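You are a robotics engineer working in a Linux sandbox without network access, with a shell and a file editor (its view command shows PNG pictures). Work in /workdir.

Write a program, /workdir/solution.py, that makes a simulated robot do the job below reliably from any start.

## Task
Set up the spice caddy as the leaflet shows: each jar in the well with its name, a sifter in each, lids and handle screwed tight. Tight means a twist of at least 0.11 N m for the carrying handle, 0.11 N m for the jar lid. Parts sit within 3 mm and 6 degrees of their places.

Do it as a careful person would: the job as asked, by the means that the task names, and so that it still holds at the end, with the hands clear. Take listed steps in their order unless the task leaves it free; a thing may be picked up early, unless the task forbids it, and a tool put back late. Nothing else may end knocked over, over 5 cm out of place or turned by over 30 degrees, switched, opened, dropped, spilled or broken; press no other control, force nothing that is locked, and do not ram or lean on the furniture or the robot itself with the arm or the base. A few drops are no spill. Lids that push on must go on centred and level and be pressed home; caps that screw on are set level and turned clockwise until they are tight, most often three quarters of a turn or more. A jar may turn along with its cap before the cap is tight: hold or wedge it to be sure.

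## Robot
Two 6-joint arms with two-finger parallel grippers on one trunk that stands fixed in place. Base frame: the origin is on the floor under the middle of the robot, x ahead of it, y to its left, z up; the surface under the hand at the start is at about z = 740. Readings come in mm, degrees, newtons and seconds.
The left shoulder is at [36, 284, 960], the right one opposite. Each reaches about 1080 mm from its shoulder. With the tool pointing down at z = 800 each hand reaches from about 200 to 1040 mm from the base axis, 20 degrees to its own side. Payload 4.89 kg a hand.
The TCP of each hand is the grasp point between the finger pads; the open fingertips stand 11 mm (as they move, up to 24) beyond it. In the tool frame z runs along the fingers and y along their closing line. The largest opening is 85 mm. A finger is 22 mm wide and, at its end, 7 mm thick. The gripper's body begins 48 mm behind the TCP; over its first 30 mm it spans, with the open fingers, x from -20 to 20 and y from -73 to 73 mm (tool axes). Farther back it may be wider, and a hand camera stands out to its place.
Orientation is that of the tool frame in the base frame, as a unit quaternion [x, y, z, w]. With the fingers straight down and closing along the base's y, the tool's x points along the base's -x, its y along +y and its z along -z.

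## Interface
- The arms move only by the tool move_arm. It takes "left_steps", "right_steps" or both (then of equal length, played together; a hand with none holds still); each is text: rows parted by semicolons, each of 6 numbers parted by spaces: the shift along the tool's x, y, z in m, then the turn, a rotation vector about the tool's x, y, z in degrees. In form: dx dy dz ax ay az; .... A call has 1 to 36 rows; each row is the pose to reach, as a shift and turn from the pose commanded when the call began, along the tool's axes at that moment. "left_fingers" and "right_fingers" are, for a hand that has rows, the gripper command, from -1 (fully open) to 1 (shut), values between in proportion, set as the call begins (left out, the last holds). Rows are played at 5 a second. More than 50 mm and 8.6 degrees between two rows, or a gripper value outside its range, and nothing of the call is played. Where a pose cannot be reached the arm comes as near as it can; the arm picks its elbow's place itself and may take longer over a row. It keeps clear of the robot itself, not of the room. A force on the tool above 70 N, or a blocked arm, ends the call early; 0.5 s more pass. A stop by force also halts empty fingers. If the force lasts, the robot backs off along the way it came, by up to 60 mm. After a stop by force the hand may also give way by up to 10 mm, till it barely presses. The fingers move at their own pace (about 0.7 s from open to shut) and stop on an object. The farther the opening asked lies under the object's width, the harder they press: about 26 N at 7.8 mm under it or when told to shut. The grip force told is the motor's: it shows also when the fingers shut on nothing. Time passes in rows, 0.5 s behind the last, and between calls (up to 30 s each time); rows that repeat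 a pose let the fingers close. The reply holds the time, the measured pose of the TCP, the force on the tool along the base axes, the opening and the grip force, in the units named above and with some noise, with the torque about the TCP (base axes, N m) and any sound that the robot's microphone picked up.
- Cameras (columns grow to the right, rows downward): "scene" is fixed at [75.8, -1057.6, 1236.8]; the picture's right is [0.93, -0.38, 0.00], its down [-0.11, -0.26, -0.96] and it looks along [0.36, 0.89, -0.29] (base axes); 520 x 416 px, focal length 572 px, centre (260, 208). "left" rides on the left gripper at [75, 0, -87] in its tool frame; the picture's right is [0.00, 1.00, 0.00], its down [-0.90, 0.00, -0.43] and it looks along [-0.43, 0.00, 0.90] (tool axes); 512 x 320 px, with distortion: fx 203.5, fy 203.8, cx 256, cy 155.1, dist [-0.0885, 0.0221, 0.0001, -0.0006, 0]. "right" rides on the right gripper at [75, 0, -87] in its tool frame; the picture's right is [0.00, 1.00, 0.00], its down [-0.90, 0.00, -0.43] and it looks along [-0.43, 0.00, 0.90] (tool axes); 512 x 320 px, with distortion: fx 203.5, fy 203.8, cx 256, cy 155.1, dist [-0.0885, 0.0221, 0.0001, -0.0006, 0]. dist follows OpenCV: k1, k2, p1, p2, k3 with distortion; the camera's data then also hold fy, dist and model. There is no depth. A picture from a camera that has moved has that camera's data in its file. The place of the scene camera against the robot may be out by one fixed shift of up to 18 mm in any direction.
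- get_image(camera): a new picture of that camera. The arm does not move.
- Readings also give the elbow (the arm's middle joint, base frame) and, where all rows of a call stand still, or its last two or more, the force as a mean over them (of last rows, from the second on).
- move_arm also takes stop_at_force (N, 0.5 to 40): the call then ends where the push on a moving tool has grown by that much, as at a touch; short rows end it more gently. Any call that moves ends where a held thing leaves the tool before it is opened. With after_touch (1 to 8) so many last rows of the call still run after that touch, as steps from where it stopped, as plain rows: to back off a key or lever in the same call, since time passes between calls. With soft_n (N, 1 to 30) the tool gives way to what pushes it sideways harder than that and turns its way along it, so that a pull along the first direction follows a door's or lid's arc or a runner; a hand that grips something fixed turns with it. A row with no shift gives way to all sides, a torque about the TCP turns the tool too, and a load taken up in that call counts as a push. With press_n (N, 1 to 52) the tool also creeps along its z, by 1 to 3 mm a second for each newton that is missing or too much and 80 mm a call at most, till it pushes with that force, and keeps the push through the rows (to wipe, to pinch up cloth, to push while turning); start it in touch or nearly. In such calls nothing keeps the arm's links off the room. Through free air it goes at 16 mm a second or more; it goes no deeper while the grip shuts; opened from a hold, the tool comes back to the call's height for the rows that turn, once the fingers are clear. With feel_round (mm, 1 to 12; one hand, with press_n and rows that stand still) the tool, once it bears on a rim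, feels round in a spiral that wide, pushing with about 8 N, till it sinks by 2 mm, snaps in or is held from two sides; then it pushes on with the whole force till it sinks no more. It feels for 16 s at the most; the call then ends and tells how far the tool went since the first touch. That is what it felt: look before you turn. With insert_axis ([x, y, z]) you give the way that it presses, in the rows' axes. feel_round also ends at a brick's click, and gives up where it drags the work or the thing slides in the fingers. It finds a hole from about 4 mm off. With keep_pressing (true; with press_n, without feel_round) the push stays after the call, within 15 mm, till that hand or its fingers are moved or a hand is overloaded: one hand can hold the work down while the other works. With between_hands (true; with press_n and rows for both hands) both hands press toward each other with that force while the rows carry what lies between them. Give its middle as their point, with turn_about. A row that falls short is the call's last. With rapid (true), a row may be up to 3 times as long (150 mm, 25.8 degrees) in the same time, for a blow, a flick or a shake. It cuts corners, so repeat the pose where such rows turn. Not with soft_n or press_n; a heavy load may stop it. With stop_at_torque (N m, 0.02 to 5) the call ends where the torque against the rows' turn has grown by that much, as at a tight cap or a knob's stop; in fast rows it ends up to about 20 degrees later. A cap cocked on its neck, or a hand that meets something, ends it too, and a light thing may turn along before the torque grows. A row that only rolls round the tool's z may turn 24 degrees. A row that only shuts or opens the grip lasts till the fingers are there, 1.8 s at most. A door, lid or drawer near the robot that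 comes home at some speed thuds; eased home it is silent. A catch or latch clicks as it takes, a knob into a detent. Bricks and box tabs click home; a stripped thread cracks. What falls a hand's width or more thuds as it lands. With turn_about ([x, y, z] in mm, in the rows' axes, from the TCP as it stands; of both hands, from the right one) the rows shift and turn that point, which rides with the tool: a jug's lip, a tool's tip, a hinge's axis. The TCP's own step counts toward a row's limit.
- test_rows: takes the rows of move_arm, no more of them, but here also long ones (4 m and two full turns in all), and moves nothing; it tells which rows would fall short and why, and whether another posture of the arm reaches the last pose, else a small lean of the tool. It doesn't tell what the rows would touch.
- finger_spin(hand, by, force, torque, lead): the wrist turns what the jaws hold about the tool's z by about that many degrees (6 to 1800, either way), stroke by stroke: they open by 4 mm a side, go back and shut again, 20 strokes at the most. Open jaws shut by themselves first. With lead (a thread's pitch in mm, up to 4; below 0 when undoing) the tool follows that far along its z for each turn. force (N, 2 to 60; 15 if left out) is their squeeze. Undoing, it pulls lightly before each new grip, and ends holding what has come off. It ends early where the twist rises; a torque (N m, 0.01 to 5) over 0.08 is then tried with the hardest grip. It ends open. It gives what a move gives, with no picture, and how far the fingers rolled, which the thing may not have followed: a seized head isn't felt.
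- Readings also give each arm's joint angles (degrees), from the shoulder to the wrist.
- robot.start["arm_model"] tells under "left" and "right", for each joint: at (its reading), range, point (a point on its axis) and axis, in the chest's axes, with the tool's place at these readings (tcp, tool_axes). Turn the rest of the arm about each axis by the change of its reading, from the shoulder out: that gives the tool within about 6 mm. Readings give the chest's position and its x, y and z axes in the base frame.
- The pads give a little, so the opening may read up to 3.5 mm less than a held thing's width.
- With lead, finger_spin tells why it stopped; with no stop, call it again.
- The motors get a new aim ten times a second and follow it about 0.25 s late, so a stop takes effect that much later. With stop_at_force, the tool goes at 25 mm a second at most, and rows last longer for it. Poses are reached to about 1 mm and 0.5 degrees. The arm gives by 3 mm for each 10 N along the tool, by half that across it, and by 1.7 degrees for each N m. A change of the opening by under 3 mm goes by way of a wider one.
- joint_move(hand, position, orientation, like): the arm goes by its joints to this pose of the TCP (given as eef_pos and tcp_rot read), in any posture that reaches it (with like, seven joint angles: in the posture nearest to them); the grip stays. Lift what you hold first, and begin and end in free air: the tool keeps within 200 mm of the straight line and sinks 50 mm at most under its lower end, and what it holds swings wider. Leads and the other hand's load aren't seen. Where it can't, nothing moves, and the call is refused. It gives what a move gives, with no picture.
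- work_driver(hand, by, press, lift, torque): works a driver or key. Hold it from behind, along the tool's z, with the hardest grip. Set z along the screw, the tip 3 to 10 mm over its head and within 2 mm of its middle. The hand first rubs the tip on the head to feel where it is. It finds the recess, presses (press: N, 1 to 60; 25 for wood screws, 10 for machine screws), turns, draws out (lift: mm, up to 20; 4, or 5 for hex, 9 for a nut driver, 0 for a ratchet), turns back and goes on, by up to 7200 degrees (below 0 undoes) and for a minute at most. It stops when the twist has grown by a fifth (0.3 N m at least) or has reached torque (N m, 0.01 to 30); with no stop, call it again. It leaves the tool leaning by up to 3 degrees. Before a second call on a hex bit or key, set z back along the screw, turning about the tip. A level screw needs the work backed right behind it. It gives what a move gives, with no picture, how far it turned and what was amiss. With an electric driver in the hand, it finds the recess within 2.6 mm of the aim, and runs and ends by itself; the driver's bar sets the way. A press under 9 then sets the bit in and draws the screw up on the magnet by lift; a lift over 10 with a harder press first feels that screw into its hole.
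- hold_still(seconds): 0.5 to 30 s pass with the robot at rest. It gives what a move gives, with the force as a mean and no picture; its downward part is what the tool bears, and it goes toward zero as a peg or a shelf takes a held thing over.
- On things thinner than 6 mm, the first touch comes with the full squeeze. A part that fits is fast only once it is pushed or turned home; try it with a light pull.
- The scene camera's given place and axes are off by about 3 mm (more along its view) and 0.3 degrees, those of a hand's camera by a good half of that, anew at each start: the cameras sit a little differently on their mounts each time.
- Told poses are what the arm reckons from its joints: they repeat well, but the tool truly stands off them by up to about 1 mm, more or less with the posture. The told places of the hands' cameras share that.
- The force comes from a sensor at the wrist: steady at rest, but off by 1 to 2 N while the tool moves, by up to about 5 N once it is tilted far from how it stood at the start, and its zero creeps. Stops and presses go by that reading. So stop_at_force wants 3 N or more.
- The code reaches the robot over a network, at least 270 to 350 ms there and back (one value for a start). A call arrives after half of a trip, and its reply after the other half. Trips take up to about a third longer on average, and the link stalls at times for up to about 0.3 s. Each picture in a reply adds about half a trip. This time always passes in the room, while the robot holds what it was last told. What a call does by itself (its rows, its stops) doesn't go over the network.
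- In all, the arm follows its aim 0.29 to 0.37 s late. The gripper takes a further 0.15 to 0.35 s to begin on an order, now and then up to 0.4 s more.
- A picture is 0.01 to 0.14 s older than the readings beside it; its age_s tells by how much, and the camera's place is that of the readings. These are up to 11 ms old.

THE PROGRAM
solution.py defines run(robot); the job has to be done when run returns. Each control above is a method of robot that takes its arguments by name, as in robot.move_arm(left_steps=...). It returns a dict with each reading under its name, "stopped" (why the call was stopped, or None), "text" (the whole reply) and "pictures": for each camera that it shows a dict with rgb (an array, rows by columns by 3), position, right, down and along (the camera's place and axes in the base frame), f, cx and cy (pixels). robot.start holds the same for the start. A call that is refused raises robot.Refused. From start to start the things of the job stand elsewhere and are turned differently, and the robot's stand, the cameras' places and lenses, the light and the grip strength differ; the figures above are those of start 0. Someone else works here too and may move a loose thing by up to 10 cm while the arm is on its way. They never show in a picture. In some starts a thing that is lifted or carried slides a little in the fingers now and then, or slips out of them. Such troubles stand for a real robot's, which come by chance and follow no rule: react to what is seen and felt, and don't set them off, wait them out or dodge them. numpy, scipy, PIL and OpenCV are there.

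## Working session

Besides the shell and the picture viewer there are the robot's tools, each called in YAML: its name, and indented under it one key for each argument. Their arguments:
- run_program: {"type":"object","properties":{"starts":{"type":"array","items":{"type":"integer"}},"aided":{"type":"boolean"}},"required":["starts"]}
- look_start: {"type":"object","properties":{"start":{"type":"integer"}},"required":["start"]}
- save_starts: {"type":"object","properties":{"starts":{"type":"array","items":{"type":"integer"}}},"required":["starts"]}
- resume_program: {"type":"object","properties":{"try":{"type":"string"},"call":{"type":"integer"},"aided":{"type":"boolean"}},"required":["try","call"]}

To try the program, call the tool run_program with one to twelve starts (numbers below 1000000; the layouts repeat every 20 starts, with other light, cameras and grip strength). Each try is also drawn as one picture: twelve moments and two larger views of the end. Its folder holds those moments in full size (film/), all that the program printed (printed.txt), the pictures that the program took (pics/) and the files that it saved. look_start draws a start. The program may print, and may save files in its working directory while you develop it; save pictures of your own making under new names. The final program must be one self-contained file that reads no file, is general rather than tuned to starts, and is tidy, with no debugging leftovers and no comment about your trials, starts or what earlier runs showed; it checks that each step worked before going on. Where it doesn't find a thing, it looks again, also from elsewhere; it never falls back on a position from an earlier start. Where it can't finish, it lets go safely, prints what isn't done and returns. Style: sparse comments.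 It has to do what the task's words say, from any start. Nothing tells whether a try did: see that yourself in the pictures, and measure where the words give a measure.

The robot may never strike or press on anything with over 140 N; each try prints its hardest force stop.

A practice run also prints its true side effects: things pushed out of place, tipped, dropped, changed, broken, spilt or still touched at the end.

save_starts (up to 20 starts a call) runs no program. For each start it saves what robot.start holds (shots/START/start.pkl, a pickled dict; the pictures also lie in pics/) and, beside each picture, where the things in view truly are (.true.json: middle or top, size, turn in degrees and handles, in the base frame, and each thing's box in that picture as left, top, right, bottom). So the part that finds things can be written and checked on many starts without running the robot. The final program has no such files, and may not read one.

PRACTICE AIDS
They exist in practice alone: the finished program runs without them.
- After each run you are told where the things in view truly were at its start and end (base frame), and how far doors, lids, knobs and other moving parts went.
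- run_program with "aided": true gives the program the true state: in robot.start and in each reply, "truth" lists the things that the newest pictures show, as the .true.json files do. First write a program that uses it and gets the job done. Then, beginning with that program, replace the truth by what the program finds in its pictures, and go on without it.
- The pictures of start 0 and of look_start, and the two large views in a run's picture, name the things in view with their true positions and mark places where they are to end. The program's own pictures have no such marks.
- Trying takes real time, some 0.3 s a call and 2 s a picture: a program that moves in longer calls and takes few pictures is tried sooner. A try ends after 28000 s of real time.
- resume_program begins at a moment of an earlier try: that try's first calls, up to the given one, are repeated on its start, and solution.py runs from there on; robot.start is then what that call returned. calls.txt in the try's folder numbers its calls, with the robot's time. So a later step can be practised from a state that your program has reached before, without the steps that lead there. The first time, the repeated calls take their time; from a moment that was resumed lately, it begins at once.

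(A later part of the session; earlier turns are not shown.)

```bash
cd /workdir/dev; cat p3_world.py p4_arm.py
```

```text
from p2_views import *  #D


# ---------------------------------------------------------------- finding things

class Problem(Exception):
    """A step did not work."""


class Thing:
    def __init__(self, kind, shape, spice=None):
        self.kind, self.shape, self.spice = kind, shape, spice
        self.name = f"{spice} {kind}" if spice else kind
        self.top = shape.skin[:, 2].max()
        self.radius = max(solid.half[0] for solid in shape.hull)
        self.pose = None
        self.seat = None
        self.failures = 0

    @property
    def centre(self):
        return self.pose[:3, 3]

    @property
    def axis(self):
        return self.pose[:3, 2]

    @property
    def tilt(self):
        return angle_between(self.axis, UP)

    def hull(self):
        return [solid.placed(self.pose) for solid in self.shape.hull]


class Assembly:
    """The caddy with the parts that sit in it, as one shape."""

    def __init__(self, caddy, parts):
        self.members = [(caddy.shape, np.eye(4))] + [(part.shape, part.seat) for part in parts if part.seat is not None]

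    def outline(self, eye):
        found = []
        for shape, seat in self.members:
            edges = shape.outline(apply(inverse(seat), eye))
            edges = (edges.reshape(-1, 3) @ seat[:3, :3].T).reshape(edges.shape) + np.r_[seat[:3, 3], np.zeros(6)]
            others = [solid.placed(place) for other, place in self.members if other is not shape for solid in other.hull]
            found.append(edges[~hidden(others, eye, edges[:, :3], 0.7)])
        return np.vstack(found)


class Plan:
    """The work area as seen from above, made from several views."""

    CELL = 4.0
    XS, YS = np.arange(150, 1250, CELL), np.arange(-850, 900, CELL)

    @classmethod
    def total(cls, views, layers, height):
        points = grid(cls.XS, cls.YS, [height]).reshape(len(cls.XS), -1, 3)
        return sum(sample(layer, view.project(points), cv2.BORDER_CONSTANT) for view, layer in zip(views, layers))

    @classmethod
    def match(cls, plan, half_x, half_y, rim, angles):
        """The rectangle that stands out most from its rim: x, y, angle and contrast."""
        reach = np.ceil((np.hypot(half_x, half_y) + rim) / cls.CELL)
        steps = np.arange(-reach, reach + 1) * cls.CELL
        found = []
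        for angle in angles:
            over = (np.abs(grid(steps, steps) @ turn(UP * angle)[:2, :2]) - (half_x, half_y)).max(1)
            inner, outer = (over < 0) & (over > -2 * rim), (over > 0) & (over < rim)
            kernel = (inner / inner.sum() - outer / outer.sum()).reshape(len(steps), -1)
            _, contrast, _, (j, i) = cv2.minMaxLoc(cv2.filter2D(plan, -1, kernel, borderType=cv2.BORDER_CONSTANT))
            found.append((cls.XS[i], cls.YS[j], angle, contrast))
        return max(found, key=lambda entry: entry[3])


def first(entry):
    return entry[0]


def second(entry):
    return entry[1]


def layer(value, known):
    return np.dstack([value * known, known]).astype(np.float32)


def mean_of(total, doubt=0.05):
    return total[..., 0] / (total[..., 1] + doubt)


def share(view, colours):
    return sum(view.colours[name].astype(np.float32) for name in set(colours)) / 255


class World:
    def __init__(self):
        self.board = Thing("board", board_shape())
        self.caddy = Thing("caddy", caddy_shape())
        self.handle = Thing("handle", HandleShape())
        self.jars = [Thing("jar", jar_shape(spice), spice) for spice in WELLS]
        self.sifters = [Thing("sifter", sifter_shape()) for _ in WELLS]
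        self.lids = [Thing("lid", lid_shape()) for _ in WELLS]
        self.parts = [*self.jars, self.handle, *self.sifters, *self.lids]
        self.limits, self.walls, self.leaflet = None, [], []

    def known(self, but=()):
        return [thing for thing in (self.caddy, *self.parts) if thing.pose is not None and thing not in but]

    def hulls(self, but=()):
        return [solid for thing in self.known(but) for solid in thing.hull()]

    def past_board(self, points):
        """How far points lie outside the board's outline."""
        return (np.abs(apply(inverse(self.board.pose), points)[..., :2]) - self.board.shape.hull[0].half[:2]).max(-1)

    def ground(self, points):
        return np.where(self.past_board(points) < 0, BOARD_Z, TABLE_Z)

    def set_caddy(self, pose):
        self.caddy.pose = pose
        for part in self.parts:
            if part.seat is not None:
                part.pose = pose @ part.seat

    def find_furniture(self, views):
        wood = mean_of(Plan.total(views, [layer(share(v, ["wood"]) - 0.5, v.free()) for v in views], TABLE_Z))
        across = np.cumsum(wood[(Plan.XS > 520) & (Plan.XS < 780)].mean(0))
        right, left = Plan.YS[across.argmin()], Plan.YS[across.argmax()]
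        sides = np.abs(np.abs(Plan.YS - (left + right) / 2) - 0.35 * (left - right)) < 100
        back = Plan.XS[np.cumsum(wood[:, sides].mean(1) + 0.2 * (wood[:, sides] != 0).mean(1)).argmax()]
        if not 1000 < left - right < 1400:
            raise Problem("the table's edges were not found")
        self.limits = np.array([[back - 800, right], [back, left]])
        self.walls = [box((-500, 2000), (left, 2000), (0, 2000)), box((back, 2000), (-2000, 2000), (0, 2000)),
                      box((-500, 2000), (-2000, right), (0, TABLE_Z)), box((-500, back - 800), (-2000, 2000), (0, TABLE_Z))]
        inside = (Plan.XS[:, None] < back) & (Plan.XS[:, None] > back - 400) & (Plan.YS > right) & (Plan.YS < left)
        x, y, angle, contrast = Plan.match(-wood * inside, 95, 210, 16, range(-20, 21))
        self.leaflet = []
        if contrast > 0.3:
            stand = pose_of((x, y, TABLE_Z), turn(UP * angle)) @ pose_of((-95, 0, 0))
            self.leaflet = [box((0, 30), (-212, 212), (0, 308)).placed(stand @ pose_of(rotation=turn((0, 30, 0)))),
                            box((50, 195), (-212, 212), (0, 90)).placed(stand),
                            box((110, 195), (-212, 212), (0, 200)).placed(stand)]

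    def masks(self, view):
        """The pixels that the hand leaves free, and those of them that have the table behind them."""
        if view.masks is None:
            free = view.free()
            view.masks = free, free & ~view.cover(self.walls) & ~view.cover(self.leaflet, 6)
        return view.masks

    def find_board(self, views):
        layers = [layer(np.clip(v.wood[1] - colour_features(v.image)[1] - 0.02, -0.08, 0.08),
                        share(v, ["wood"]) * self.masks(v)[1]) for v in views]
        x, y, angle, contrast = Plan.match(mean_of(Plan.total(views, layers, BOARD_Z), 0.5), 140, 360, 24, range(-30, 31))
        if contrast < 0.02:
            raise Problem("the board was not found")
        self.board.pose = fit(self.board.shape, pose_of((x, y, BOARD_Z), turn(UP * angle)), views, FLAT)[0]

    def find_caddy(self, views):
        colours = (*self.caddy.shape.colours, "pale")
        plan = mean_of(Plan.total(views, [layer(share(v, colours), self.masks(v)[1]) for v in views], BOARD_Z + 25), 0.3)
        x, y, angle, contrast = Plan.match(plan, 164, 42, 24, range(0, 180, 2))

        def labels_match(pose):
            return sum(sample(view.colours[LABELS[spice]], view.project(apply(pose, grid([place], [-34, -31, -28], [0])))[None],
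                              cv2.BORDER_CONSTANT).mean() for view in views for spice, place in WELLS.items())

        rough = max((pose_of((x, y, BOARD_Z + 33), turn(UP * (angle + flip))) for flip in (0, 180)), key=labels_match)
        starts = [pose_of(rough[:3, 3], turn((0, lean, 0)) @ rough[:3, :3]) for lean in (0, -3)]
        pose, agree, count = max((fit(Assembly(self.caddy, self.parts), start, views, (9, 9, 5, 2, 2, 5), spreads=WIDE)
                                  for start in starts), key=second)
        note('find_caddy', pose[:3, 3], '%.2f' % agree, count)  #D
        if agree < 0.35 or count < 200:
            return False
        self.set_caddy(pose)
        return True

    def track_caddy(self, view):
        """Fits the caddy anew near its known place; it may have slid or rocked."""
        shape = Assembly(self.caddy, self.parts)
        loose = [solid for part in self.known(but=[self.caddy]) if part.seat is None for solid in part.hull()]
        pose, agree, count = max((fit(shape, self.caddy.pose, [view], freedom, loose, spreads=spreads) for freedom, spreads
                                  in (((2, 2, 1, 0.1, 0.1, 1), NARROW), ((5, 5, 3, 1, 1, 3), WIDE))), key=second)
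        note('track_caddy', pose[:3, 3] - self.caddy.centre, turn_vector(pose[:3, :3] @ self.caddy.pose[:3, :3].T), '%.2f' % agree, count)  #D
        if agree < 0.36 or count < 60:
            return False
        self.set_caddy(pose)
        return True

    def evidence(self, thing, view, colours):
        """Per pixel: the vote for the thing, and the votes for and against it together."""
        alike = set(colours).union(*(LOOKALIKES.get(name, ()) for name in colours))
        others = self.known(but=[thing])
        confusing = [solid.placed(other.pose) for other in others for solid in other.shape.solids if solid.colour in alike]
        if "dark" in alike:
            confusing += [solid for other in others if other.kind in ("jar", "handle") for solid in other.hull()[1:]]
        matches = share(view, colours)
        free, on_table = self.masks(view)
        votes = matches * (~view.cover(confusing) & (on_table if "dark" in alike else free))
        against = (1 - matches) * (~view.cover(self.hulls(but=[thing]), 0) & free)
        return np.dstack([votes, votes + against])

    def rests(self, thing, place):
        """The orientations in which a thing may come to rest at a place, in groups."""
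        def spun(lean, span, step, groups):
            return np.split(np.array([turn(UP * angle) @ turn((0, lean, 0)) for angle in range(0, span, step)]), groups)

        if thing.kind == "jar":
            return spun(0, 90, 15, 2) + spun(90, 360, 10, 4)
        if thing.kind == "handle":
            return [[np.eye(3)]] + spun(87, 360, 3, 1)
        groups = [[np.eye(3)]]
        if abs(self.past_board(place) - 8) < thing.radius:
            out = unit(np.array([self.past_board(place + step) - self.past_board(place) for step in np.eye(3)]))
            groups += [[turn(np.cross(UP, out) * lean)] for lean in (18, 36)]
        return groups

    def settled(self, thing, rotation, places):
        """The places, lowered until the thing touches the ground."""
        skin = thing.shape.skin @ rotation.T
        if not 0.5 < abs(rotation[2, 2]) < 0.99:
            return places + UP * (self.ground(places) - skin[:, 2].min() - places[:, 2])[:, None]
        points = places[:, None] + skin[skin[:, 2] < skin[:, 2].min() + 12][::2]
        return places + UP * (self.ground(points) - points[..., 2]).max(1, keepdims=True)

    def seeds(self, thing, votes, near, reach):
        heights = {"jar": (765, 800), "handle": (762, 880), "lid": (760,), "sifter": (756,)}[thing.kind]
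        sets = list(zip(*votes.values()))[:2 if thing.kind == "jar" else 1]
        plans = [np.mean([mean_of(Plan.total(votes, layers, z), 0.4) for layers in sets], 0) for z in heights]
        plan = np.max([cv2.GaussianBlur(plan, (0, 0), 2.5) for plan in plans], 0)
        peaks = np.argwhere((plan == cv2.dilate(plan, np.ones((11, 11)))) & (plan > 0.15))
        peaks = sorted(peaks, key=lambda peak: -plan[tuple(peak)])
        places = [np.array([Plan.XS[i], Plan.YS[j], 0]) for i, j in peaks]
        return [place for place in places if (near is None or np.linalg.norm((place - near)[:2]) < reach)
                and all(solid.distance(place[None] + UP * TABLE_Z)[0] > 5 for solid in self.walls + self.leaflet)]

    def search(self, thing, views, near=None, reach=0, tries=2):
        """Poses that may be the thing's, with their scores, the best first."""
        votes = {view: [self.evidence(thing, view, colours) for colours in PROBES[thing.name]] for view in views}
        found = []
        for seed in self.seeds(thing, votes, near, reach)[:tries]:
            spot = seed + UP * (BOARD_Z + 20)
            closest = sorted(views, key=lambda v: np.linalg.norm(v.eye - spot) + 300 * (not v.shows(spot[None])[0]))
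            found.append(self.examine(thing, seed, {view: votes[view] for view in closest[:5]}))
        return sorted(found, key=lambda result: -result[0])

    @staticmethod
    def colour_scores(thing, rotation, places, votes):
        probes = list(PROBES[thing.name].values())[:1 if thing.kind == "handle" and rotation[2, 2] > 0.9 else 2]
        return np.array([mean_of(sum(sample(layers[i], view.project(places[:, None] + points @ rotation.T),
                                            cv2.BORDER_CONSTANT).mean(1) for view, layers in votes.items()), 0.1)
                         for i, points in enumerate(probes)])

    def judge(self, thing, pose, votes):
        """Refines a pose and scores it by its colours and edges."""
        pose, agree, count = self.refine(thing, pose, list(votes))
        main, *partial = self.colour_scores(thing, pose[:3, :3], pose[None, :3, 3], votes)[:, 0]
        colour = main * np.prod([0.3 + 0.7 * np.tanh(6 * part) for part in partial])
        if VERBOSE: print('    ', thing.name, pose[:3, 3], pose[:3, 2], '%.2f %.2f' % (colour, agree), count)  #D
        return colour * (agree - 0.17) * count / (count + 10), pose

    def examine(self, thing, seed, votes):
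        """The score and pose of the best way for a thing to rest near a place."""
        def best_place(rotation, middle, step):
            places = self.settled(thing, rotation, middle + step * grid(range(-2, 3), range(-2, 3), [0]))
            scores = self.colour_scores(thing, rotation, places, votes).mean(0)
            return scores.max(), rotation, places[scores.argmax()]

        options, mark = [], next(iter(PROBES[thing.name].values())).mean(0)
        for group in self.rests(thing, seed):
            rough = sorted((best_place(r, seed - r @ mark, thing.radius / 3.5) for r in group), key=first)
            options.append(max((best_place(r, best_place(r, place, 4)[2], 1.5) for _, r, place in rough[-3:]), key=first))
        options = sorted(options, key=first)[-3:]
        return max((self.judge(thing, pose_of(place, rotation), votes) for score, rotation, place in options
                    if score > options[-1][0] - 0.15), key=first)

    def refine(self, thing, pose, views):
        skin = apply(pose, thing.shape.skin)
        low = skin[skin[:, 2] < max(skin[:, 2].min(), BOARD_Z) + 4]
        leans = self.past_board(low).min() < 2 and self.past_board(pose[:3, 3]) > -3
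        return fit(thing.shape, pose, views, LEANING if leans else FLAT, self.hulls(but=[thing]),
                   spreads=(4, 3, 3, 2, 1.5, 1.2, 1, 1))

    def track(self, thing, views):
        """Fits a loose thing anew at its known place, or finds it nearby. Tells whether it is known now."""
        votes = {view: [self.evidence(thing, view, colours) for colours in PROBES[thing.name]] for view in views}
        score, pose = self.judge(thing, thing.pose, votes)
        note('track', thing.name, pose[:3, 3] - thing.centre, '%.2f' % score)  #D
        if score < SURE:
            score, pose = max([(score, pose)] + self.search(thing, views, thing.centre, 160, 3), key=first)
            note('  search', thing.name, pose[:3, 3] - thing.centre, '%.2f' % score)  #D
        thing.pose = pose if score > LIKELY else None
        return thing.pose is not None

    def forget_moved(self, view):
        """Forgets the places of loose things where the view shows bare wood instead."""
        for thing in self.known(but=[self.caddy]):
            points = apply(thing.pose, next(iter(PROBES[thing.name].values())))
            if thing.seat is None and view.shows(points).all() and np.linalg.norm(thing.centre - view.eye) < 450:
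                if np.percentile(sample(view.colours["wood"], view.project((points + points.mean(0)) / 2)[None]), 20) > 200:
                    if self.refine(thing, thing.pose, [view])[1] < 0.3:
                        note('forget', thing.name, thing.centre)  #D
                        thing.pose = None

    def find_parts(self, views, but=()):
        """Looks for every loose part whose place is not known."""
        for group in [[part] for part in (*self.jars, self.handle)] + [self.sifters + self.lids]:
            missing = [part for part in group if part.pose is None and part not in but]
            found = [(score, name, pose) for name, part in {part.name: part for part in missing}.items()
                     for score, pose in self.search(part, views, tries=len(missing) + 2)]
            for score, name, pose in sorted(found, key=lambda entry: -entry[0]):
                if VERBOSE: print('  cand', name, pose[:3, 3], '%.2f' % score)  #D
                takers = [part for part in missing if part.name == name and part.pose is None]
                apart = all(solid.distance(pose[None, :3, 3])[0] > 3 for solid in self.hulls(but=[self.caddy]))
                if apart: LOG.append((name, score, pose))  #D
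                if takers and score > LIKELY and apart:
                    takers[0].pose = pose


def probes(*solids):
    return np.vstack([solid.surface(max(solid.half[0], 10)) for solid in solids])


VERBOSE = False; LOG = []  #D
LIKELY, SURE = 0.1, 0.2
FLAT = (5, 5, 0.1, 0.02, 0.02, 10)
LEANING = (5, 5, 1, 5, 5, 10)
WIDE = (6, 6, 5, 4, 3, 3, 2, 2, 1.5, 1.2, 1, 1)
LOOKALIKES = {"bamboo": ("pale", "yellow"), "pale": ("bamboo",), "yellow": ("bamboo",), "dark": ("white",), "white": ("dark",)}
NEUTRAL = ("dark", "white")
# Points within each part, by the colours that a line of sight to them meets. Later sets show only in part.
PROBES = {
    "lid": {NEUTRAL: probes(cylinder(20.5, -11, 11))},
    "sifter": {NEUTRAL: probes(cylinder(15.5, 0, 6.5))},
    "handle": {("bamboo", "pale"): probes(cylinder(14, 49, 71)), NEUTRAL: probes(cylinder(3, -72, 30))},
    **{f"{spice} jar": {(LABELS[spice], CONTENTS[spice], *LOOKALIKES.get(CONTENTS[spice], ())):
                        probes(box((-19, 19), (-19, 19), (-46, 25))),
                        (LABELS[spice],): probes(box((-21, 21), (-21, 21), (-10, 12)))} for spice in WELLS},
}
from p3_world import *  #D


# ---------------------------------------------------------------- arms

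ROLL_LIMIT = 168.0


@functools.lru_cache(None)
def gripper_skin(width):
    solids = gripper_solids(width) + [box((40, 100), (-23, 23), (-118, -80))]
    return np.vstack([solid.surface(7 if solid.pose[2, 3] > -25 else 14) for solid in solids])


def gap_to(solids, points, radii=0.0):
    """The least distance of points, or of balls about them, from the solids."""
    middle = points.mean(0)
    size = (np.linalg.norm(points - middle, axis=1) + radii).max()
    near = [solid for solid in solids if solid.distance(middle[None])[0] < size + 60]
    return min([(solid.distance(points) - radii).min() for solid in near] + [60.0])


class Hand:
    def __init__(self, robot, name):
        self.robot, self.name, self.side = robot, name, 1 if name == "left" else -1
        self.reply = robot.start
        self.base = np.add(robot.start["chest position"], robot.start["arm_model"][name]["point"][0])
        self.offset = np.zeros(3)
        self.pose = self.measured()
        self.camera = ()
        self.held, self.grip = None, None

    def reading(self, name):
        return np.asarray(self.reply[f"{self.name}_{name}"], float)

    @property
    def width(self):
        return float(np.clip(self.reading("grip_width"), 0, 85))

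    def measured(self):
        return pose_of(self.reading("eef_pos") + self.offset, Rotation.from_quat(self.reading("tcp_rot")).as_matrix())

    def wrist(self, position, pointing):
        """The wrist's middle, the normal of the arm's plane and the axis of the last joint but one."""
        middle = position - 242 * pointing
        out = middle - self.base
        normal = heading(90 + bearing(out) + self.side * np.degrees(np.arcsin(134 / max(np.hypot(*out[:2]), 135))))
        return middle, normal, unit(np.cross(pointing, normal))

    def roll_of(self, pose):
        """The last joint's angle, counterclockwise as seen from behind the tool."""
        axis = self.wrist(pose[:3, 3], pose[:3, 2])[2]
        return np.degrees(np.arctan2(-pose[:3, 1] @ axis, -pose[:3, 0] @ axis))

    def posed(self, position, pointing, roll):
        x = -turn(-pointing * roll) @ self.wrist(position, pointing)[2]
        return pose_of(position, np.stack([x, np.cross(pointing, x), pointing], 1))

    def stretch(self, pose):
        middle, normal, axis = self.wrist(pose[:3, 3], pose[:3, 2])
        return middle - 100 * axis + 134 * self.side * normal - self.base

    def reaches(self, pose):
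        stretch, normal = self.stretch(pose), self.wrist(pose[:3, 3], pose[:3, 2])[1]
        return (240 < np.linalg.norm(stretch) < 805 and stretch @ np.cross(normal, UP) > 150
                and abs(self.roll_of(pose)) <= ROLL_LIMIT and abs(pose[:3, 2] @ normal) < 0.88)

    def links(self, pose):
        """Balls that hold the wrist and the forearm: middles and radii."""
        middle, _, axis = self.wrist(pose[:3, 3], pose[:3, 2])
        stretch = self.stretch(pose)
        along = min((425 ** 2 - 392 ** 2 + stretch @ stretch) / (2 * np.linalg.norm(stretch)), 425)
        upward = unit(UP - unit(stretch) * unit(stretch)[2])
        elbow = self.base + unit(stretch) * along + upward * np.sqrt(425 ** 2 - along ** 2)
        joints = [middle + 60 * pose[:3, 2], middle, middle - 100 * axis, self.base + stretch, elbow]
        between = np.vstack([np.linspace(a, b, count)[:-1] for a, b, count in zip(joints, joints[1:], (2, 4, 4, 10))])
        return np.vstack([between, joints[1:]]), np.r_[np.full(len(between), 46.0), 66, 66, 66, 80]

    def skin(self, pose, width):
        return apply(pose, gripper_skin(round(width)))

    def solids(self, pose):
        balls = [Solid(pose_of(middle), (radius,) * 3, True) for middle, radius in zip(*self.links(pose))]
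        parts = gripper_solids(round(self.width)) + [box((40, 100), (-23, 23), (-118, -80))]
        return balls + [solid.placed(pose) for solid in parts]

    def call(self, rows, opening=None, **options):
        """Plays rows of shifts and turns. Tells whether they were stopped."""
        options[f"{self.name}_steps"] = self.text(rows)
        if opening is not None:
            options[f"{self.name}_fingers"] = float(np.clip(1 - opening / 42.5, -1, 1))
        self.reply = self.robot.move_arm(**options)
        DEBUG['clock'] = self.reply['clock']  #D
        extra = [l for l in self.reply['text'].split('\n') if not l.startswith(('clock', 'chest', 'left_', 'right_')) and 'joints allow' not in l]  #D
        if extra or len(options) > 1: note('   ', self.name, [k for k in options if 'steps' not in k], self.reading('eef_pos'), 'F', self.reading('wrist_force'), 'Tz %.3f' % self.reading('wrist_torque')[2], 'w', self.width, self.reading('grasp_force'), extra)  #D
        return bool(self.reply["stopped"]) or "out of reach" in self.reply["text"]

    @staticmethod
    def text(rows):
        return "; ".join(" ".join(f"{value:.6f}" for value in np.r_[row[:3] / 1000, row[3:]]) for row in rows)

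    def line_to(self, start, goal, step=45.0):
        """Poses along a straight line, with the last joint kept inside its range."""
        ends = [np.r_[pose[:3, 3], pose[:3, 2], self.roll_of(pose)] for pose in (start, goal)]
        for count in itertools.count(max(int(np.ceil(np.linalg.norm(ends[1][:3] - ends[0][:3]) / step)), 1)):
            poses = [self.posed(p[:3], unit(p[3:6]), p[6]) for p in np.linspace(*ends, count + 1)]
            if all(np.trace(a[:3, :3].T @ b[:3, :3]) > 1 + 2 * np.cos(np.radians(8.3)) for a, b in zip(poses, poses[1:])):
                return poses[1:]

    def rows_to(self, poses):
        """Rows for as many of the poses as one call takes."""
        steps = [inverse(self.pose) @ pose for pose in poses[:36]]
        rows = (np.r_[step[:3, 3], turn_vector(step)] for step in steps)
        return list(itertools.takewhile(lambda row: np.linalg.norm(row[3:]) < 165, rows))

    def check_held(self):
        if self.held and self.width < 2 * self.held.radius - 8:
            name, self.held = self.held.name, None
            raise Problem(f"the {name} slipped out of the fingers")

    def move(self, *goals, opening=None, settle=0, step=45.0):
        poses = [pose for a, b in zip((self.pose, *goals), goals) for pose in self.line_to(a, b, step)]
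        poses += poses[-1:] * settle
        while poses:
            rows = self.rows_to(poses)
            stopped = self.call(rows, opening)
            self.pose = self.measured() if stopped else poses[len(rows) - 1]
            poses, opening = poses[len(rows):], None
            self.check_held()
            if stopped:
                raise Problem(f"the {self.name} arm was stopped ({self.reply['stopped'] or 'out of reach'})")

    def feel(self, goal, force=5.0, step=5.0):
        """Goes straight to the goal or until it touches. Returns the way that is left."""
        start = self.pose
        poses = self.line_to(start, goal, max(step, np.linalg.norm(goal[:3, 3] - start[:3, 3]) / 35))
        left = 0.0
        way = unit(goal[:3, 3] - start[:3, 3])
        if self.call(self.rows_to(poses), stop_at_force=force):
            left = max((goal[:3, 3] - self.measured()[:3, 3]) @ way, 0.01)
        self.pose = shifted(goal, -left * way)
        self.check_held()
        return left

    def roll(self, angle, step=23.0, pitch=0.0, **options):
        """Rolls clockwise about the tool's axis. Returns the angle made and whether it was stopped."""
        count = int(np.ceil(abs(angle) / step))
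        rows = np.linspace(0, 1, count + 1)[1:, None] * (0, 0, pitch * angle / 360, 0, 0, angle)
        stopped = self.call(rows, **options)
        if stopped:
            angle = self.roll_of(self.pose) - self.roll_of(self.measured())
        self.pose = self.pose @ pose_of(UP * pitch * angle / 360, turn(UP * angle))
        return angle, stopped

    def set_fingers(self, opening):
        self.call(np.zeros((1, 6)), opening)

    def picture(self):
        reply = self.robot.get_image(camera=self.name)
        DEBUG['truth'] = reply.get('truth')  #D
        DEBUG['shots'].append(dict(reply['pictures'][self.name], hand=self.name, width=self.width, truth=reply.get('truth'), tag='', held=self.held and self.held.name, grip=self.grip))  #D
        note('pic', len(DEBUG['shots']) - 1, self.name)  #D
        return reply["pictures"][self.name]

    def view_of(self, picture):
        view = View(picture, self.width, *self.camera)
        if self.held:
            view.blockers += [solid.placed(view.tool @ self.grip) for solid in self.held.shape.hull]
        return view

    def look(self):
        """Takes a picture at rest, whose camera place also tells the hand's pose."""
        view = self.view_of(self.picture())
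        self.pose, self.offset = view.tool, view.tool[:3, 3] - self.reading("eef_pos")
        return view
```

```bash
cd /workdir/dev; cat p5_job.py
```

```text
from p4_arm import *  #D


# ---------------------------------------------------------------- the job

GRIP_DEPTH = {"handle": 28.0, "jar": 31.0, "sifter": 6.0, "lid": 17.0}
# Per kind: the height of its middle over the caddy's top when set down, and the way it goes in.
SET_HEIGHT = {"handle": 79.0, "jar": 25.0, "sifter": 76.0, "lid": 78.0}
WAY_IN = {"handle": 8.0, "jar": 25.0, "sifter": 6.0, "lid": 17.0}
PITCH = {"handle": 1.0, "lid": 3.0}
TIGHT_HEIGHT = {"handle": 75.5, "lid": 74.0}
TIGHTENING_TORQUE = 0.22
SURVEYS = (((480, 310), (640, 310), (800, 310), (800, 100), (640, 100), (480, 100)),
           ((420, 200), (570, 340), (720, 200), (850, 200), (720, 30), (560, 30)))


def backed(pose, distance):
    return shifted(pose, -distance * pose[:3, 2])


class Job:
    def __init__(self, robot):
        self.robot, self.world = robot, World()
        self.hands = [Hand(robot, name) for name in HANDS]
        self.holder = None
        self.tight = []

    def other(self, hand):
        return self.hands[hand is self.hands[0]]

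    # ------------------------------------------------------------ getting about

    def rest_pose(self, hand):
        return pose_of((370, 340 * hand.side, 1170), DOWN)

    def park(self, hand):
        if np.linalg.norm(hand.pose[:3, 3] - self.rest_pose(hand)[:3, 3]) > 20:
            self.travel(hand, self.rest_pose(hand))
            hand.pose = hand.measured()

    def engage(self, hand):
        self.park(self.other(hand))

    def move_both(self, goals):
        lines = [hand.line_to(hand.pose, goal) for hand, goal in zip(self.hands, goals)]
        count = max(map(len, lines)) + 1
        steps = {f"{hand.name}_steps": hand.text(hand.rows_to((poses + poses[-1:] * count)[:count]))
                 for hand, poses in zip(self.hands, lines)}
        reply = self.robot.move_arm(**steps)
        DEBUG['clock'] = reply['clock']  #D
        for hand in self.hands:
            hand.reply = reply
            hand.pose = hand.measured()
        for hand in self.hands:
            hand.check_held()

    def surroundings(self, hand, but=(), other_at=None):
        """What a hand has to keep clear of: things that it may come close to, and things that it should not."""
        world, other = self.world, self.other(hand)
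        ground = [box((-2000, 2000), (-2000, 2000), (0, TABLE_Z)), *world.board.hull()]
        other_at = self.rest_pose(other) if other_at is None else other_at
        return ground, world.hulls(but) + world.leaflet, world.walls[:2] + other.solids(other_at)

    @staticmethod
    def clearance(hand, pose, widths, surroundings, load=np.zeros((0, 3))):
        ground, things, large = surroundings
        skin = np.vstack([hand.skin(pose, width) for width in widths])
        loaded = np.vstack([skin, apply(pose, load)])
        return min(4 * gap_to(ground, skin), gap_to(things, loaded), gap_to(large, loaded[::3]) - 10,
                   gap_to(ground + things + large, *hand.links(pose)))

    def travel(self, hand, goal, opening=None):
        """Goes up, across and down, high enough to pass over every loose thing wherever it may stand."""
        world, start = self.world, hand.pose
        load = apply(hand.grip, hand.held.shape.skin) if hand.held else np.zeros((0, 3))
        widths = [max(hand.width, opening or 0)]
        surroundings = self.surroundings(hand, other_at=self.other(hand).pose)
        needed = min([self.clearance(hand, pose, widths, surroundings, load) - 2 for pose in (start, goal)] + [25])
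        height = min(start[2, 3], goal[2, 3])
        if np.linalg.norm((goal - start)[:2, 3]) > 40:
            tallest = max([2 * part.top for part in world.parts if part.seat is None and part is not hand.held] + [50])
            below = max(-(np.vstack([load, gripper_skin(0)]) @ pose[2, :3]).min() for pose in (start, goal))
            height = max(height, BOARD_Z + tallest + 20 + below)
        for height in np.arange(height, height + 300, 20):
            a, b = (shifted(pose, UP * max(height - pose[2, 3], 0)) for pose in (start, goal))
            if all(self.clearance(hand, pose, widths, surroundings, load) >= needed for pose in hand.line_to(a, b, 30)):
                break
        else:
            raise Problem(f"the {hand.name} hand has no free way")
        stops = [pose for pose, end in ((a, start), (b, goal)) if pose[2, 3] > end[2, 3] + 1]
        hand.move(*stops, goal, opening=opening, settle=2)

    # ------------------------------------------------------------ looking

    def survey(self, route):
        """Looks over the whole table with both cameras."""
        pictures = []
        for number, (x, y) in enumerate(route):
            goals = [pose_of((x, y - 440 * i, 1070), turn((0, 10 * (x < 700), 0)) @ DOWN) for i in (0, 1)]
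            if number == 0 and self.world.limits is None:
                self.move_both([shifted(hand.pose, UP * max(1070 - hand.pose[2, 3], 0)) for hand in self.hands])
            elif number == 0:
                for hand in self.hands:
                    self.park(hand)
            self.move_both(goals)
            pictures.append([hand.picture() for hand in self.hands])
        views = []
        for hand, own in zip(self.hands, zip(*pictures)):
            hand.camera = hand.camera or calibrate(own)
            views += [hand.view_of(picture) for picture in own]
        return views

    def find(self, wanted):
        """Surveys the table until the wanted things are known."""
        world = self.world
        for route in SURVEYS:
            views = self.survey(route)
            if world.limits is None:
                world.find_furniture(views)
            world.find_board(views)
            for part in world.parts:
                if part.seat is None:
                    part.pose = None
            if world.find_caddy(views):
                world.find_parts(views, but=[hand.held for hand in self.hands])
                note('found', [(p.name, p.centre.round().astype(int).tolist(), round(p.tilt)) for p in world.known() if p.seat is None], 'missing', [p.name for p in world.parts if p.pose is None])  #D
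                if any(thing.pose is not None for thing in wanted):
                    return
        raise Problem(f"the {wanted[0].name} was not found")

    def look(self, hand):
        view = hand.look()
        self.world.forget_moved(view)
        return view

    def look_about(self, hand, place):
        """Three views of a place's neighbourhood."""
        views = []
        for dx, dy in ((-60, 0), (20, 70), (20, -70)):
            spot = np.clip(place[:2] + (dx, dy), (400, self.world.limits[0, 1]), (860, self.world.limits[1, 1] - 230))
            self.travel(hand, pose_of((*spot, 1030), DOWN), None if hand.held else 85)
            views.append(hand.look())
        return views

    def compare(self, thing, pose, tag):  #D
        names = {'handle': 'carrying handle', 'lid': 'jar lid', 'sifter': 'sifter insert', 'caddy': 'spice caddy'}  #D
        true = [t for t in DEBUG['truth'] or [] if t['name'] == names.get(thing.name, thing.name)]  #D
        if true:  #D
            c = pose[:3, 3] - pose[:3, 2] * 11.5 * (thing.kind == 'caddy')  #D
            t = min(true, key=lambda t: np.linalg.norm(c - t['centre']))  #D
            note('  TRUE', tag, thing.name, t['centre'], 'err', c - t['centre'], 'tilt %.1f/%d' % (angle_between(pose[:3, 2], UP), t['tilt']), 'yaw %.1f/%d' % (bearing(pose[:3, 0]), t['yaw']))  #D

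    # ------------------------------------------------------------ picking up

    @staticmethod
    def grips(part):
        """Poses of the tool in the part's frame from which it may be taken, each with a cost."""
        tip = tip_depth(2 * part.radius)
        top = pose_of(UP * (part.top - GRIP_DEPTH[part.kind] + tip), DOWN)
        if part.tilt < 8:
            return [(pose_of(rotation=turn(UP * angle)) @ top, 0) for angle in range(0, 360, 90 if part.kind == "jar" else 15)]
        hinge = bearing(np.cross(UP, part.axis) @ part.pose[:3, :3])
        hinge -= wrap(hinge, 90) * (part.kind == "jar")
        found = []
        for flip in (-90, 90):
            spin = turn(UP * (hinge + flip))
            if part.tilt < 60:
                found += [(pose_of(rotation=turn(UP * off) @ spin) @ top, abs(off) / 5) for off in (0, -20, 20, -45, 45)
                          if off == 0 or part.kind != "jar"]
            spot = UP * {"jar": -5, "handle": 60, "lid": 3, "sifter": 3}[part.kind]
            for lean, reach in itertools.product((45, 35, 55, 25) if part.tilt >= 60 else (15, 0), (12, 7, 3)):
                rotation = turn(heading(hinge) * (lean - part.tilt)) @ spin @ DOWN
                found.append((backed(pose_of(spot, rotation), tip - reach), 25 + abs(lean - 45) / 5 - reach / 2))
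        return found

    def plan_pick(self, part):
        """The best hand, grip and opening for a part."""
        width, options = 2 * part.radius, []
        for hand in self.hands:
            surroundings = self.surroundings(hand, but=[part])
            for grip, cost in self.grips(part):
                pose = part.pose @ grip
                if not (hand.reaches(pose) and hand.reaches(shifted(backed(pose, 80), UP * 130))):
                    continue
                cost += abs(hand.roll_of(pose)) / 25 + max(-hand.side * (part.centre[1] - self.world.caddy.centre[1]), 0) / 8
                for spare in (26, 12):
                    clear = self.clearance(hand, pose, (width, width + spare), surroundings)
                    if clear > 1:
                        clear = min(clear, *(self.clearance(hand, backed(pose, d), [width + spare], surroundings) for d in (40, 80)))
                    if clear > 1:
                        options.append((cost - 2 * min(clear, 18) - spare, hand, grip, width + spare, clear))
                    if clear > 11:
                        break
        if not options:
            raise Problem(f"the {part.name} cannot be reached")
        note('plan_pick', part.name, min(options, key=first)[1].name, min(options, key=first)[3:], 'tilt %.0f' % part.tilt)  #D
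        return min(options, key=first)[1:4]

    def pick(self, part):
        world, views = self.world, []
        for _ in range(5):
            hand, grip, opening = self.plan_pick(part)
            planned, expected = part.pose @ grip, part.pose
            self.engage(hand)
            self.travel(hand, backed(planned, 50 + GRIP_DEPTH[part.kind]), opening)
            view = hand.look()
            if not world.track(part, views + [view]):
                part.pose = expected
                if not world.track(part, self.look_about(hand, part.centre)):
                    raise Problem(f"the {part.name} is not where it was")
                continue
            world.forget_moved(view)
            self.compare(part, part.pose, 'pick')  #D
            goal = min((part.pose @ grip for grip, _ in self.grips(part)), key=lambda pose: mismatch(pose, planned))
            if mismatch(goal, planned) < 12:
                break
        else:
            raise Problem(f"the {part.name} does not stay in one place")
        hand.move(backed(goal, 20 + GRIP_DEPTH[part.kind]))
        if hand.feel(goal, 6.0) > 2.5:
            raise Problem(f"the fingers met something on the way to the {part.name}")
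        hand.set_fingers(0)
        if not -4.5 < hand.width - 2 * part.radius < 2.5:
            hand.set_fingers(opening)
            raise Problem(f"the {part.name} was not gripped squarely")
        hand.held, hand.grip, part.pose = part, inverse(hand.pose) @ part.pose, None
        hand.move(backed(hand.pose, 4), shifted(backed(hand.pose, 15), UP * 35), step=20)
        return hand

    def measure_grip(self, hand, view):
        """Fits the held part's pose between the fingers. Tells whether that worked."""
        part, bare = hand.held, copy.copy(view)
        bare.blockers = view.blockers[:-len(part.shape.hull)]
        swing = 3 if part.top > 20 else 0.3
        results = [fit(part.shape, view.tool @ hand.grip, [bare], freedom, axes=view.tool[:3, :3], spreads=spreads)
                   for freedom, spreads in (((2, 0.2, 0.5, 0.2, swing, 0.2), NARROW), ((6, 0.2, 6, 0.2, 8, 0.2), WIDE))]
        pose, agree, _ = results[int(results[1][1] > results[0][1] + 0.04)]
        d = inverse(view.tool) @ pose  #D
        note('grip', part.name, d[:3, 3] - hand.grip[:3, 3], turn_vector(d[:3, :3] @ hand.grip[:3, :3].T), ['%.2f' % r[1] for r in results], results[0][2])  #D
        self.compare(part, pose, 'held')  #D
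        if agree > 0.25:
            hand.grip = inverse(view.tool) @ pose
        return agree > 0.25

    # ------------------------------------------------------------ putting down

    def release(self, hand, spare=12):
        part, hand.held = hand.held, None
        part.pose = hand.pose @ hand.grip
        hand.set_fingers(2 * part.radius + spare)

    def put_aside(self, hand):
        """Stands the held part upright on a free spot."""
        world, part = self.world, hand.held
        hand.move(hand.pose, settle=1)
        self.measure_grip(hand, self.look(hand))
        surroundings = self.surroundings(hand)
        spots = grid(np.arange(420, 860, 20), np.arange(world.limits[0, 1] + 150, world.limits[1, 1] - 200, 20), [BOARD_Z + 15])
        room = np.min([solid.distance(spots) for solid in surroundings[1]], 0)
        cost = np.linalg.norm((spots - hand.pose[:3, 3])[:, :2], axis=1) - 5 * np.minimum(room, 95)
        usable = (room > 55) & (np.abs(world.past_board(spots) - 10) > 55)
        options = []
        for spot in spots[usable][np.argsort(cost[usable])][:120:2]:
            for angle in range(0, 360, 20):
                place = pose_of((*spot[:2], world.ground(spot) + part.top), turn(UP * angle))
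                goal = place @ inverse(hand.grip)
                if hand.reaches(goal) and hand.reaches(shifted(backed(goal, 60), UP * 150)):
                    clear = self.clearance(hand, goal, [2 * part.radius + 24], surroundings)
                    if clear > 8:
                        options.append((mismatch(goal, hand.pose) / 20 - min(clear, 25), goal))
            if len(options) > 10:
                break
        if not options:
            raise Problem(f"there is no free spot for the {part.name}")
        goal = min(options, key=first)[1]
        self.travel(hand, shifted(goal, UP * 30))
        place = goal @ hand.grip
        self.measure_grip(hand, self.look(hand))
        goal = place @ inverse(hand.grip)
        hand.move(shifted(goal, UP * 12))
        left = hand.feel(shifted(goal, UP * -5), 4.0, 2.5)
        note('put_aside', part.name, place[:3, 3], 'left %.1f' % left)  #D
        self.release(hand, 24)
        part.pose = place
        hand.move(backed(hand.pose, 70), step=25)

    def seat_for(self, part, jar):
        if part.kind == "handle":
            return pose_of(UP * SET_HEIGHT["handle"])
        x, y = jar.seat[:2, 3] if jar.seat is not None else (WELLS[jar.spice], 0)
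        return pose_of((x, y, SET_HEIGHT[part.kind]))

    def plan_place(self, hand, seat):
        """The seat, turned so that the hand is clear there and its camera sees the caddy."""
        world, part = self.world, hand.held
        surroundings, options = self.surroundings(hand), []
        for angle in range(0, 360, 90 if part.kind == "jar" else 10):
            spun = seat @ pose_of(rotation=turn(UP * angle))
            goal = world.caddy.pose @ spun @ inverse(hand.grip)
            if hand.reaches(goal) and hand.reaches(backed(goal, 100)):
                clear = min(self.clearance(hand, backed(goal, d), [2 * part.radius + 12], surroundings) for d in (12, 40, 70))
                towards_camera = goal[:3, 0] @ world.caddy.pose[:3, :3]
                blind = abs(towards_camera[0]) + 2 * max(-towards_camera[0] * np.sign(seat[0, 3]), 0)
                options.append((abs(hand.roll_of(goal)) / 40 + 6 * blind - 3 * min(clear, 12), clear, spun))
        if not options or min(options, key=first)[1] < 1:
            raise Problem(f"the place of the {part.name} cannot be reached")
        note('plan_place', part.name, 'clear %.1f' % min(options, key=first)[1])  #D
        return min(options, key=first)[2]

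    def find_caddy_again(self, hand):
        if not self.world.find_caddy(self.look_about(hand, self.world.caddy.centre)):
            self.find([self.world.caddy])
            self.engage(hand)

    def hover(self, hand, plan, opening=None):
        """Brings the hand to a pose that is planned from the caddy's, and measures the caddy from there."""
        world = self.world
        for _ in range(4):
            goal, before = plan(), world.caddy.pose
            self.travel(hand, goal, opening)
            view = self.look(hand)
            if not world.track_caddy(view):
                self.find_caddy_again(hand)
            elif mismatch(world.caddy.pose, before) < 12:
                self.compare(world.caddy, world.caddy.pose, 'hover')  #D
                return view
        raise Problem("the caddy could not be measured")

    def measure_seated(self, part, seat, view, freedom):
        """Fits a part at its seat. Returns its pose in the caddy's frame and how well it fits."""
        caddy = self.world.caddy
        others = [solid for thing in self.world.known(but=[part]) for solid in thing.hull()
                  if part.kind == "jar" or np.linalg.norm((thing.centre - (caddy.pose @ seat)[:3, 3])[:2]) > 20]
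        pose, agree, count = fit(part.shape, caddy.pose @ seat, [view], freedom, others, caddy.pose[:3, :3])
        d = inverse(caddy.pose) @ pose  #D
        note('seated', part.name, d[:3, 3] - seat[:3, 3], turn_vector(d[:3, :3] @ seat[:3, :3].T), '%.2f' % agree, count)  #D
        self.compare(part, pose, 'seated')  #D
        return inverse(caddy.pose) @ pose, agree * (count > 20)

    def insert(self, hand, jar):
        world, part = self.world, hand.held
        way_in = WAY_IN[part.kind]
        for attempt in range(4):
            def above_seat():
                seat = self.plan_place(hand, self.seat_for(part, jar))
                return world.caddy.pose @ shifted(seat, UP * (way_in + (25 if part.top > 20 else 65))) @ inverse(hand.grip)

            view = self.hover(hand, above_seat)
            if not self.measure_grip(hand, view) or angle_between(hand.grip[:3, 2], -UP) > 7:
                raise Problem(f"the {part.name} does not sit well in the fingers")
            seat = self.plan_place(hand, self.seat_for(part, jar))
            goal, axis = world.caddy.pose @ seat @ inverse(hand.grip), world.caddy.axis
            hand.move(shifted(goal, axis * (way_in + 20)), shifted(goal, axis * (way_in + 6)), settle=1, step=25)
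            short = hand.feel(shifted(goal, -1.5 * axis), 4.0, 3.0) - 1.5
            note('insert', part.name, 'short %.1f' % short)  #D
            if short < 2.5:
                break
            hand.move(shifted(goal, axis * (way_in + 25)), step=20)
        else:
            raise Problem(f"the {part.name} does not go in")
        self.release(hand)
        hand.move(shifted(hand.pose, axis * (GRIP_DEPTH[part.kind] + 50)), settle=2, step=30)
        view = hand.look()
        part.seat = seat
        world.track_caddy(view)
        found, agree = self.measure_seated(part, seat, view, (0.7, 0.7, 2, 0.3, 0.3, 1))
        if agree < 0.3 or np.linalg.norm(found[:3, 3] - seat[:3, 3]) > 3.5:
            part.seat, part.pose = None, world.caddy.pose @ found
            raise Problem(f"the {part.name} does not sit in its place")

    def fit_in(self, choices, jar=None):
        """Takes one of the parts to its place."""
        for _ in range(4):
            loose = [part for part in choices if part.seat is None]
            if all(part.pose is None for part in loose):
                self.find(loose)
            part = min((part for part in loose if part.pose is not None), key=self.awkwardness)
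            hand = self.pick(part)
            if angle_between(hand.grip[:3, 2], -UP) < 5:
                self.insert(hand, jar or part)
                return part
            self.put_aside(hand)
        raise Problem(f"the {part.name} does not stay upright")

    def awkwardness(self, part):
        room = gap_to(self.world.hulls(but=[part]), apply(part.pose, part.shape.skin))
        return part.tilt / 10 - min(room, 30) + part.failures * 20

    # ------------------------------------------------------------ screwing

    def turning_pose(self, hand, part, roll):
        height = part.top - GRIP_DEPTH[part.kind] + tip_depth(2 * part.radius)
        return hand.posed(part.centre + part.axis * height, -part.axis, roll)

    def free_rolls(self, hand, part, surroundings):
        """The widest span of the last joint in which the hand is clear at a seated part."""
        rolls = np.arange(-165, 166, 5)
        poses = [self.turning_pose(hand, part, roll) for roll in rolls]
        free = [hand.reaches(pose) and self.clearance(hand, pose, [2 * part.radius + 10], surroundings) > 3 for pose in poses]
        spans = [[roll for roll, _ in run] for is_free, run in itertools.groupby(zip(rolls, free), key=second) if is_free]
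        outward = part.centre - self.world.caddy.centre
        return max(spans, default=[], key=lambda span: len(span) + 4 * (
            self.turning_pose(hand, part, np.mean(span))[:2, 0] @ outward[:2] > 0))

    def stack_of(self, part):
        return [thing for thing in self.world.parts if thing.seat is not None and abs(thing.seat[0, 3] - part.seat[0, 3]) < 20]

    def plan_hold(self, parts):
        """The hand that turns the parts, and a pose in which the other presses on the caddy's far end."""
        world, options = self.world, []
        for turner in self.hands:
            holder = self.other(turner)
            poses = [self.turning_pose(turner, part, 0) for part in parts]
            if not all(turner.reaches(pose) for pose in poses):
                continue
            sweep = [cylinder(80, -180, 0), cylinder(105, -200, -75)]
            busy = [solid.placed(pose) for pose in poses for solid in sweep]
            busy += [solid for pose in poses for d in (0, 80) for solid in turner.solids(backed(pose, d))]
            for end in (-1, 1):
                if any(part.seat[0, 3] * end > 20 for part in parts):
                    continue
                stack = [thing for thing in world.parts if thing.seat is not None and thing.seat[0, 3] * end > 100]
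                spot = (126 * end, 0, max(thing.seat[2, 3] + thing.top for thing in stack)) if stack else (155 * end, 0, 0)
                spot = apply(world.caddy.pose, spot)
                ground, things, _ = self.surroundings(holder, but=[world.caddy, *stack])
                for angle, lean in itertools.product(range(0, 360, 30), (25, 40)):
                    rotation = turn(UP * angle) @ turn((0, lean, 0)) @ DOWN
                    pose = pose_of(spot - rotation @ (-8, 0, tip_depth(0) - 0.5), rotation)
                    if holder.reaches(pose) and holder.reaches(shifted(pose, UP * 150)):
                        clear = self.clearance(holder, pose, [0], (ground, things, world.walls[:2] + busy))
                        options.append((abs(holder.roll_of(pose)) / 30 + lean / 10 - min(clear, 35), clear, turner, pose))
        if not options or min(options, key=first)[1] < 0:
            raise Problem("the caddy cannot be held")
        note('plan_hold', 'clear %.1f' % min(options, key=first)[1], min(options, key=first)[2].name, 'turns')  #D
        return min(options, key=first)[2:]

    def hold_caddy(self, parts):
        """Presses the caddy down with one hand. Returns the other."""
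        caddy = self.world.caddy
        turner, pose = self.plan_hold(parts)
        holder, relative = self.other(turner), inverse(caddy.pose) @ pose
        self.engage(holder)
        self.hover(holder, lambda: shifted(caddy.pose @ relative, UP * 50), 0)
        pose = caddy.pose @ relative
        holder.move(shifted(pose, UP * 8), settle=1, step=25)
        self.holder = holder
        if not holder.feel(shifted(pose, UP * -16), 6.0, 3.0):
            raise Problem("the caddy was not felt under the fingers")
        holder.call(np.zeros((6, 6)), press_n=15, keep_pressing=True, insert_axis=[float(v) for v in -holder.pose[2, :3]])
        return turner

    def let_go_of_caddy(self):
        holder, self.holder = self.holder, None
        if holder:
            holder.pose = holder.measured()
            holder.move(shifted(holder.pose, UP * 16), step=3)
            holder.move(backed(shifted(holder.pose, UP * 20), 40))

    def screw(self, hand, part):
        world, pitch = self.world, PITCH[part.kind]
        opening, rise = 2 * part.radius + 10, GRIP_DEPTH[part.kind] + 45

        def free_span():
            span = self.free_rolls(hand, part, self.surroundings(hand, self.stack_of(part), self.other(hand).pose))
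            if len(span) < 6:
                raise Problem(f"there is no room to turn the {part.name}")
            return span

        span = free_span()
        across = [roll for roll in span if abs(self.turning_pose(hand, part, roll)[:3, 0] @ world.caddy.pose[:3, 1]) > 0.95]
        entry = min(across, key=abs) if across else np.mean(span)
        self.hover(hand, lambda: backed(self.turning_pose(hand, part, entry), rise), opening)
        span = free_span()
        note('screw', part.name, hand.name, span[0], span[-1])  #D
        goal = self.turning_pose(hand, part, entry)
        hand.move(backed(goal, GRIP_DEPTH[part.kind] + 5))
        if hand.feel(goal, 6.0) > 2.5:
            raise Problem(f"the fingers met something beside the {part.name}")
        turned_by, snug, is_tight = 0.0, False, False
        while turned_by < 360 * (5 / pitch + 1) and not is_tight:
            back = span[-1] - hand.roll_of(hand.pose)
            if back > 1:
                hand.roll(-min(back, 40) if snug else -back)
            hand.set_fingers(0)
            if not -4.5 < hand.width - 2 * part.radius < 2.5:
                hand.set_fingers(opening)
                raise Problem(f"the {part.name} was not gripped for turning")
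            room = hand.roll_of(hand.pose) - span[0]
            if snug:
                angle, is_tight = hand.roll(min(room, 36), 1.5, pitch, stop_at_torque=TIGHTENING_TORQUE)
                snug = False
            else:
                angle, snug = hand.roll(room, 16, pitch, stop_at_torque=0.13)
            turned_by += angle
            note('  turned %.0f' % turned_by, snug, is_tight)  #D
            hand.set_fingers(opening)
        if abs(entry - hand.roll_of(hand.pose)) > 1:
            hand.roll(hand.roll_of(hand.pose) - entry)
        hand.move(backed(hand.pose, rise), settle=2, step=30)
        view = hand.look()
        seat = shifted(part.seat, UP * (TIGHT_HEIGHT[part.kind] - part.seat[2, 3]))
        part.seat = seat
        world.track_caddy(view)
        self.compare(world.caddy, world.caddy.pose, 'screwed')  #D
        found, agree = self.measure_seated(part, seat, view, (0.1, 0.1, 3, 0.1, 0.1, 1))
        if not is_tight:
            raise Problem(f"the {part.name} does not become tight")
        self.tight.append(part)

    def tighten(self, parts):
        parts = [part for part in parts if part not in self.tight]
        turner = self.hold_caddy(parts)
        for part in parts:
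            self.screw(turner, part)
        self.let_go_of_caddy()

    # ------------------------------------------------------------ the steps

    def recover(self):
        """Brings the hands clear and empty after a step went wrong."""
        for hand in self.hands:
            if hand is not self.holder and hand.pose[2, 3] < 1000:
                hand.pose = hand.measured()
                hand.move(backed(hand.pose, 50), step=20)
        self.let_go_of_caddy()
        for hand in self.hands:
            if hand.held:
                self.put_aside(hand)

    def attempt(self, step, *arguments):
        for number in range(6):
            try:
                if number:
                    self.recover()
                return step(*arguments)
            except (Problem, self.robot.Refused) as problem:
                print(f"Setback: {problem}.")
                note('SETBACK', problem)  #D
                if DEBUG['clock'] > 1100: break  #D
        raise Problem("too many setbacks")

    def work(self):
        world = self.world
        self.attempt(self.fit_in, [world.handle])
        self.attempt(self.tighten, [world.handle])
        inner_first = sorted(world.jars, key=lambda jar: abs(WELLS[jar.spice]))
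        for jar in inner_first:
            self.attempt(self.fit_in, [jar])
        for jar in inner_first:
            self.attempt(self.fit_in, world.sifters, jar)
        for pair in (world.jars[1::-1], world.jars[2:]):
            self.attempt(self.tighten, [self.attempt(self.fit_in, world.lids, jar) for jar in pair])
        for hand in self.hands:
            self.attempt(self.park, hand)


def run(robot):
    DEBUG['on'] = True  #D
    job = Job(robot)
    try:
        job.work()
        print("The spice caddy is set up.")
    except Problem as problem:
        print(f"Stopped: {problem}.")
    finally:  #D
        import pickle  #D
        pickle.dump(DEBUG['shots'], open('shots.pkl', 'wb'))  #D
```

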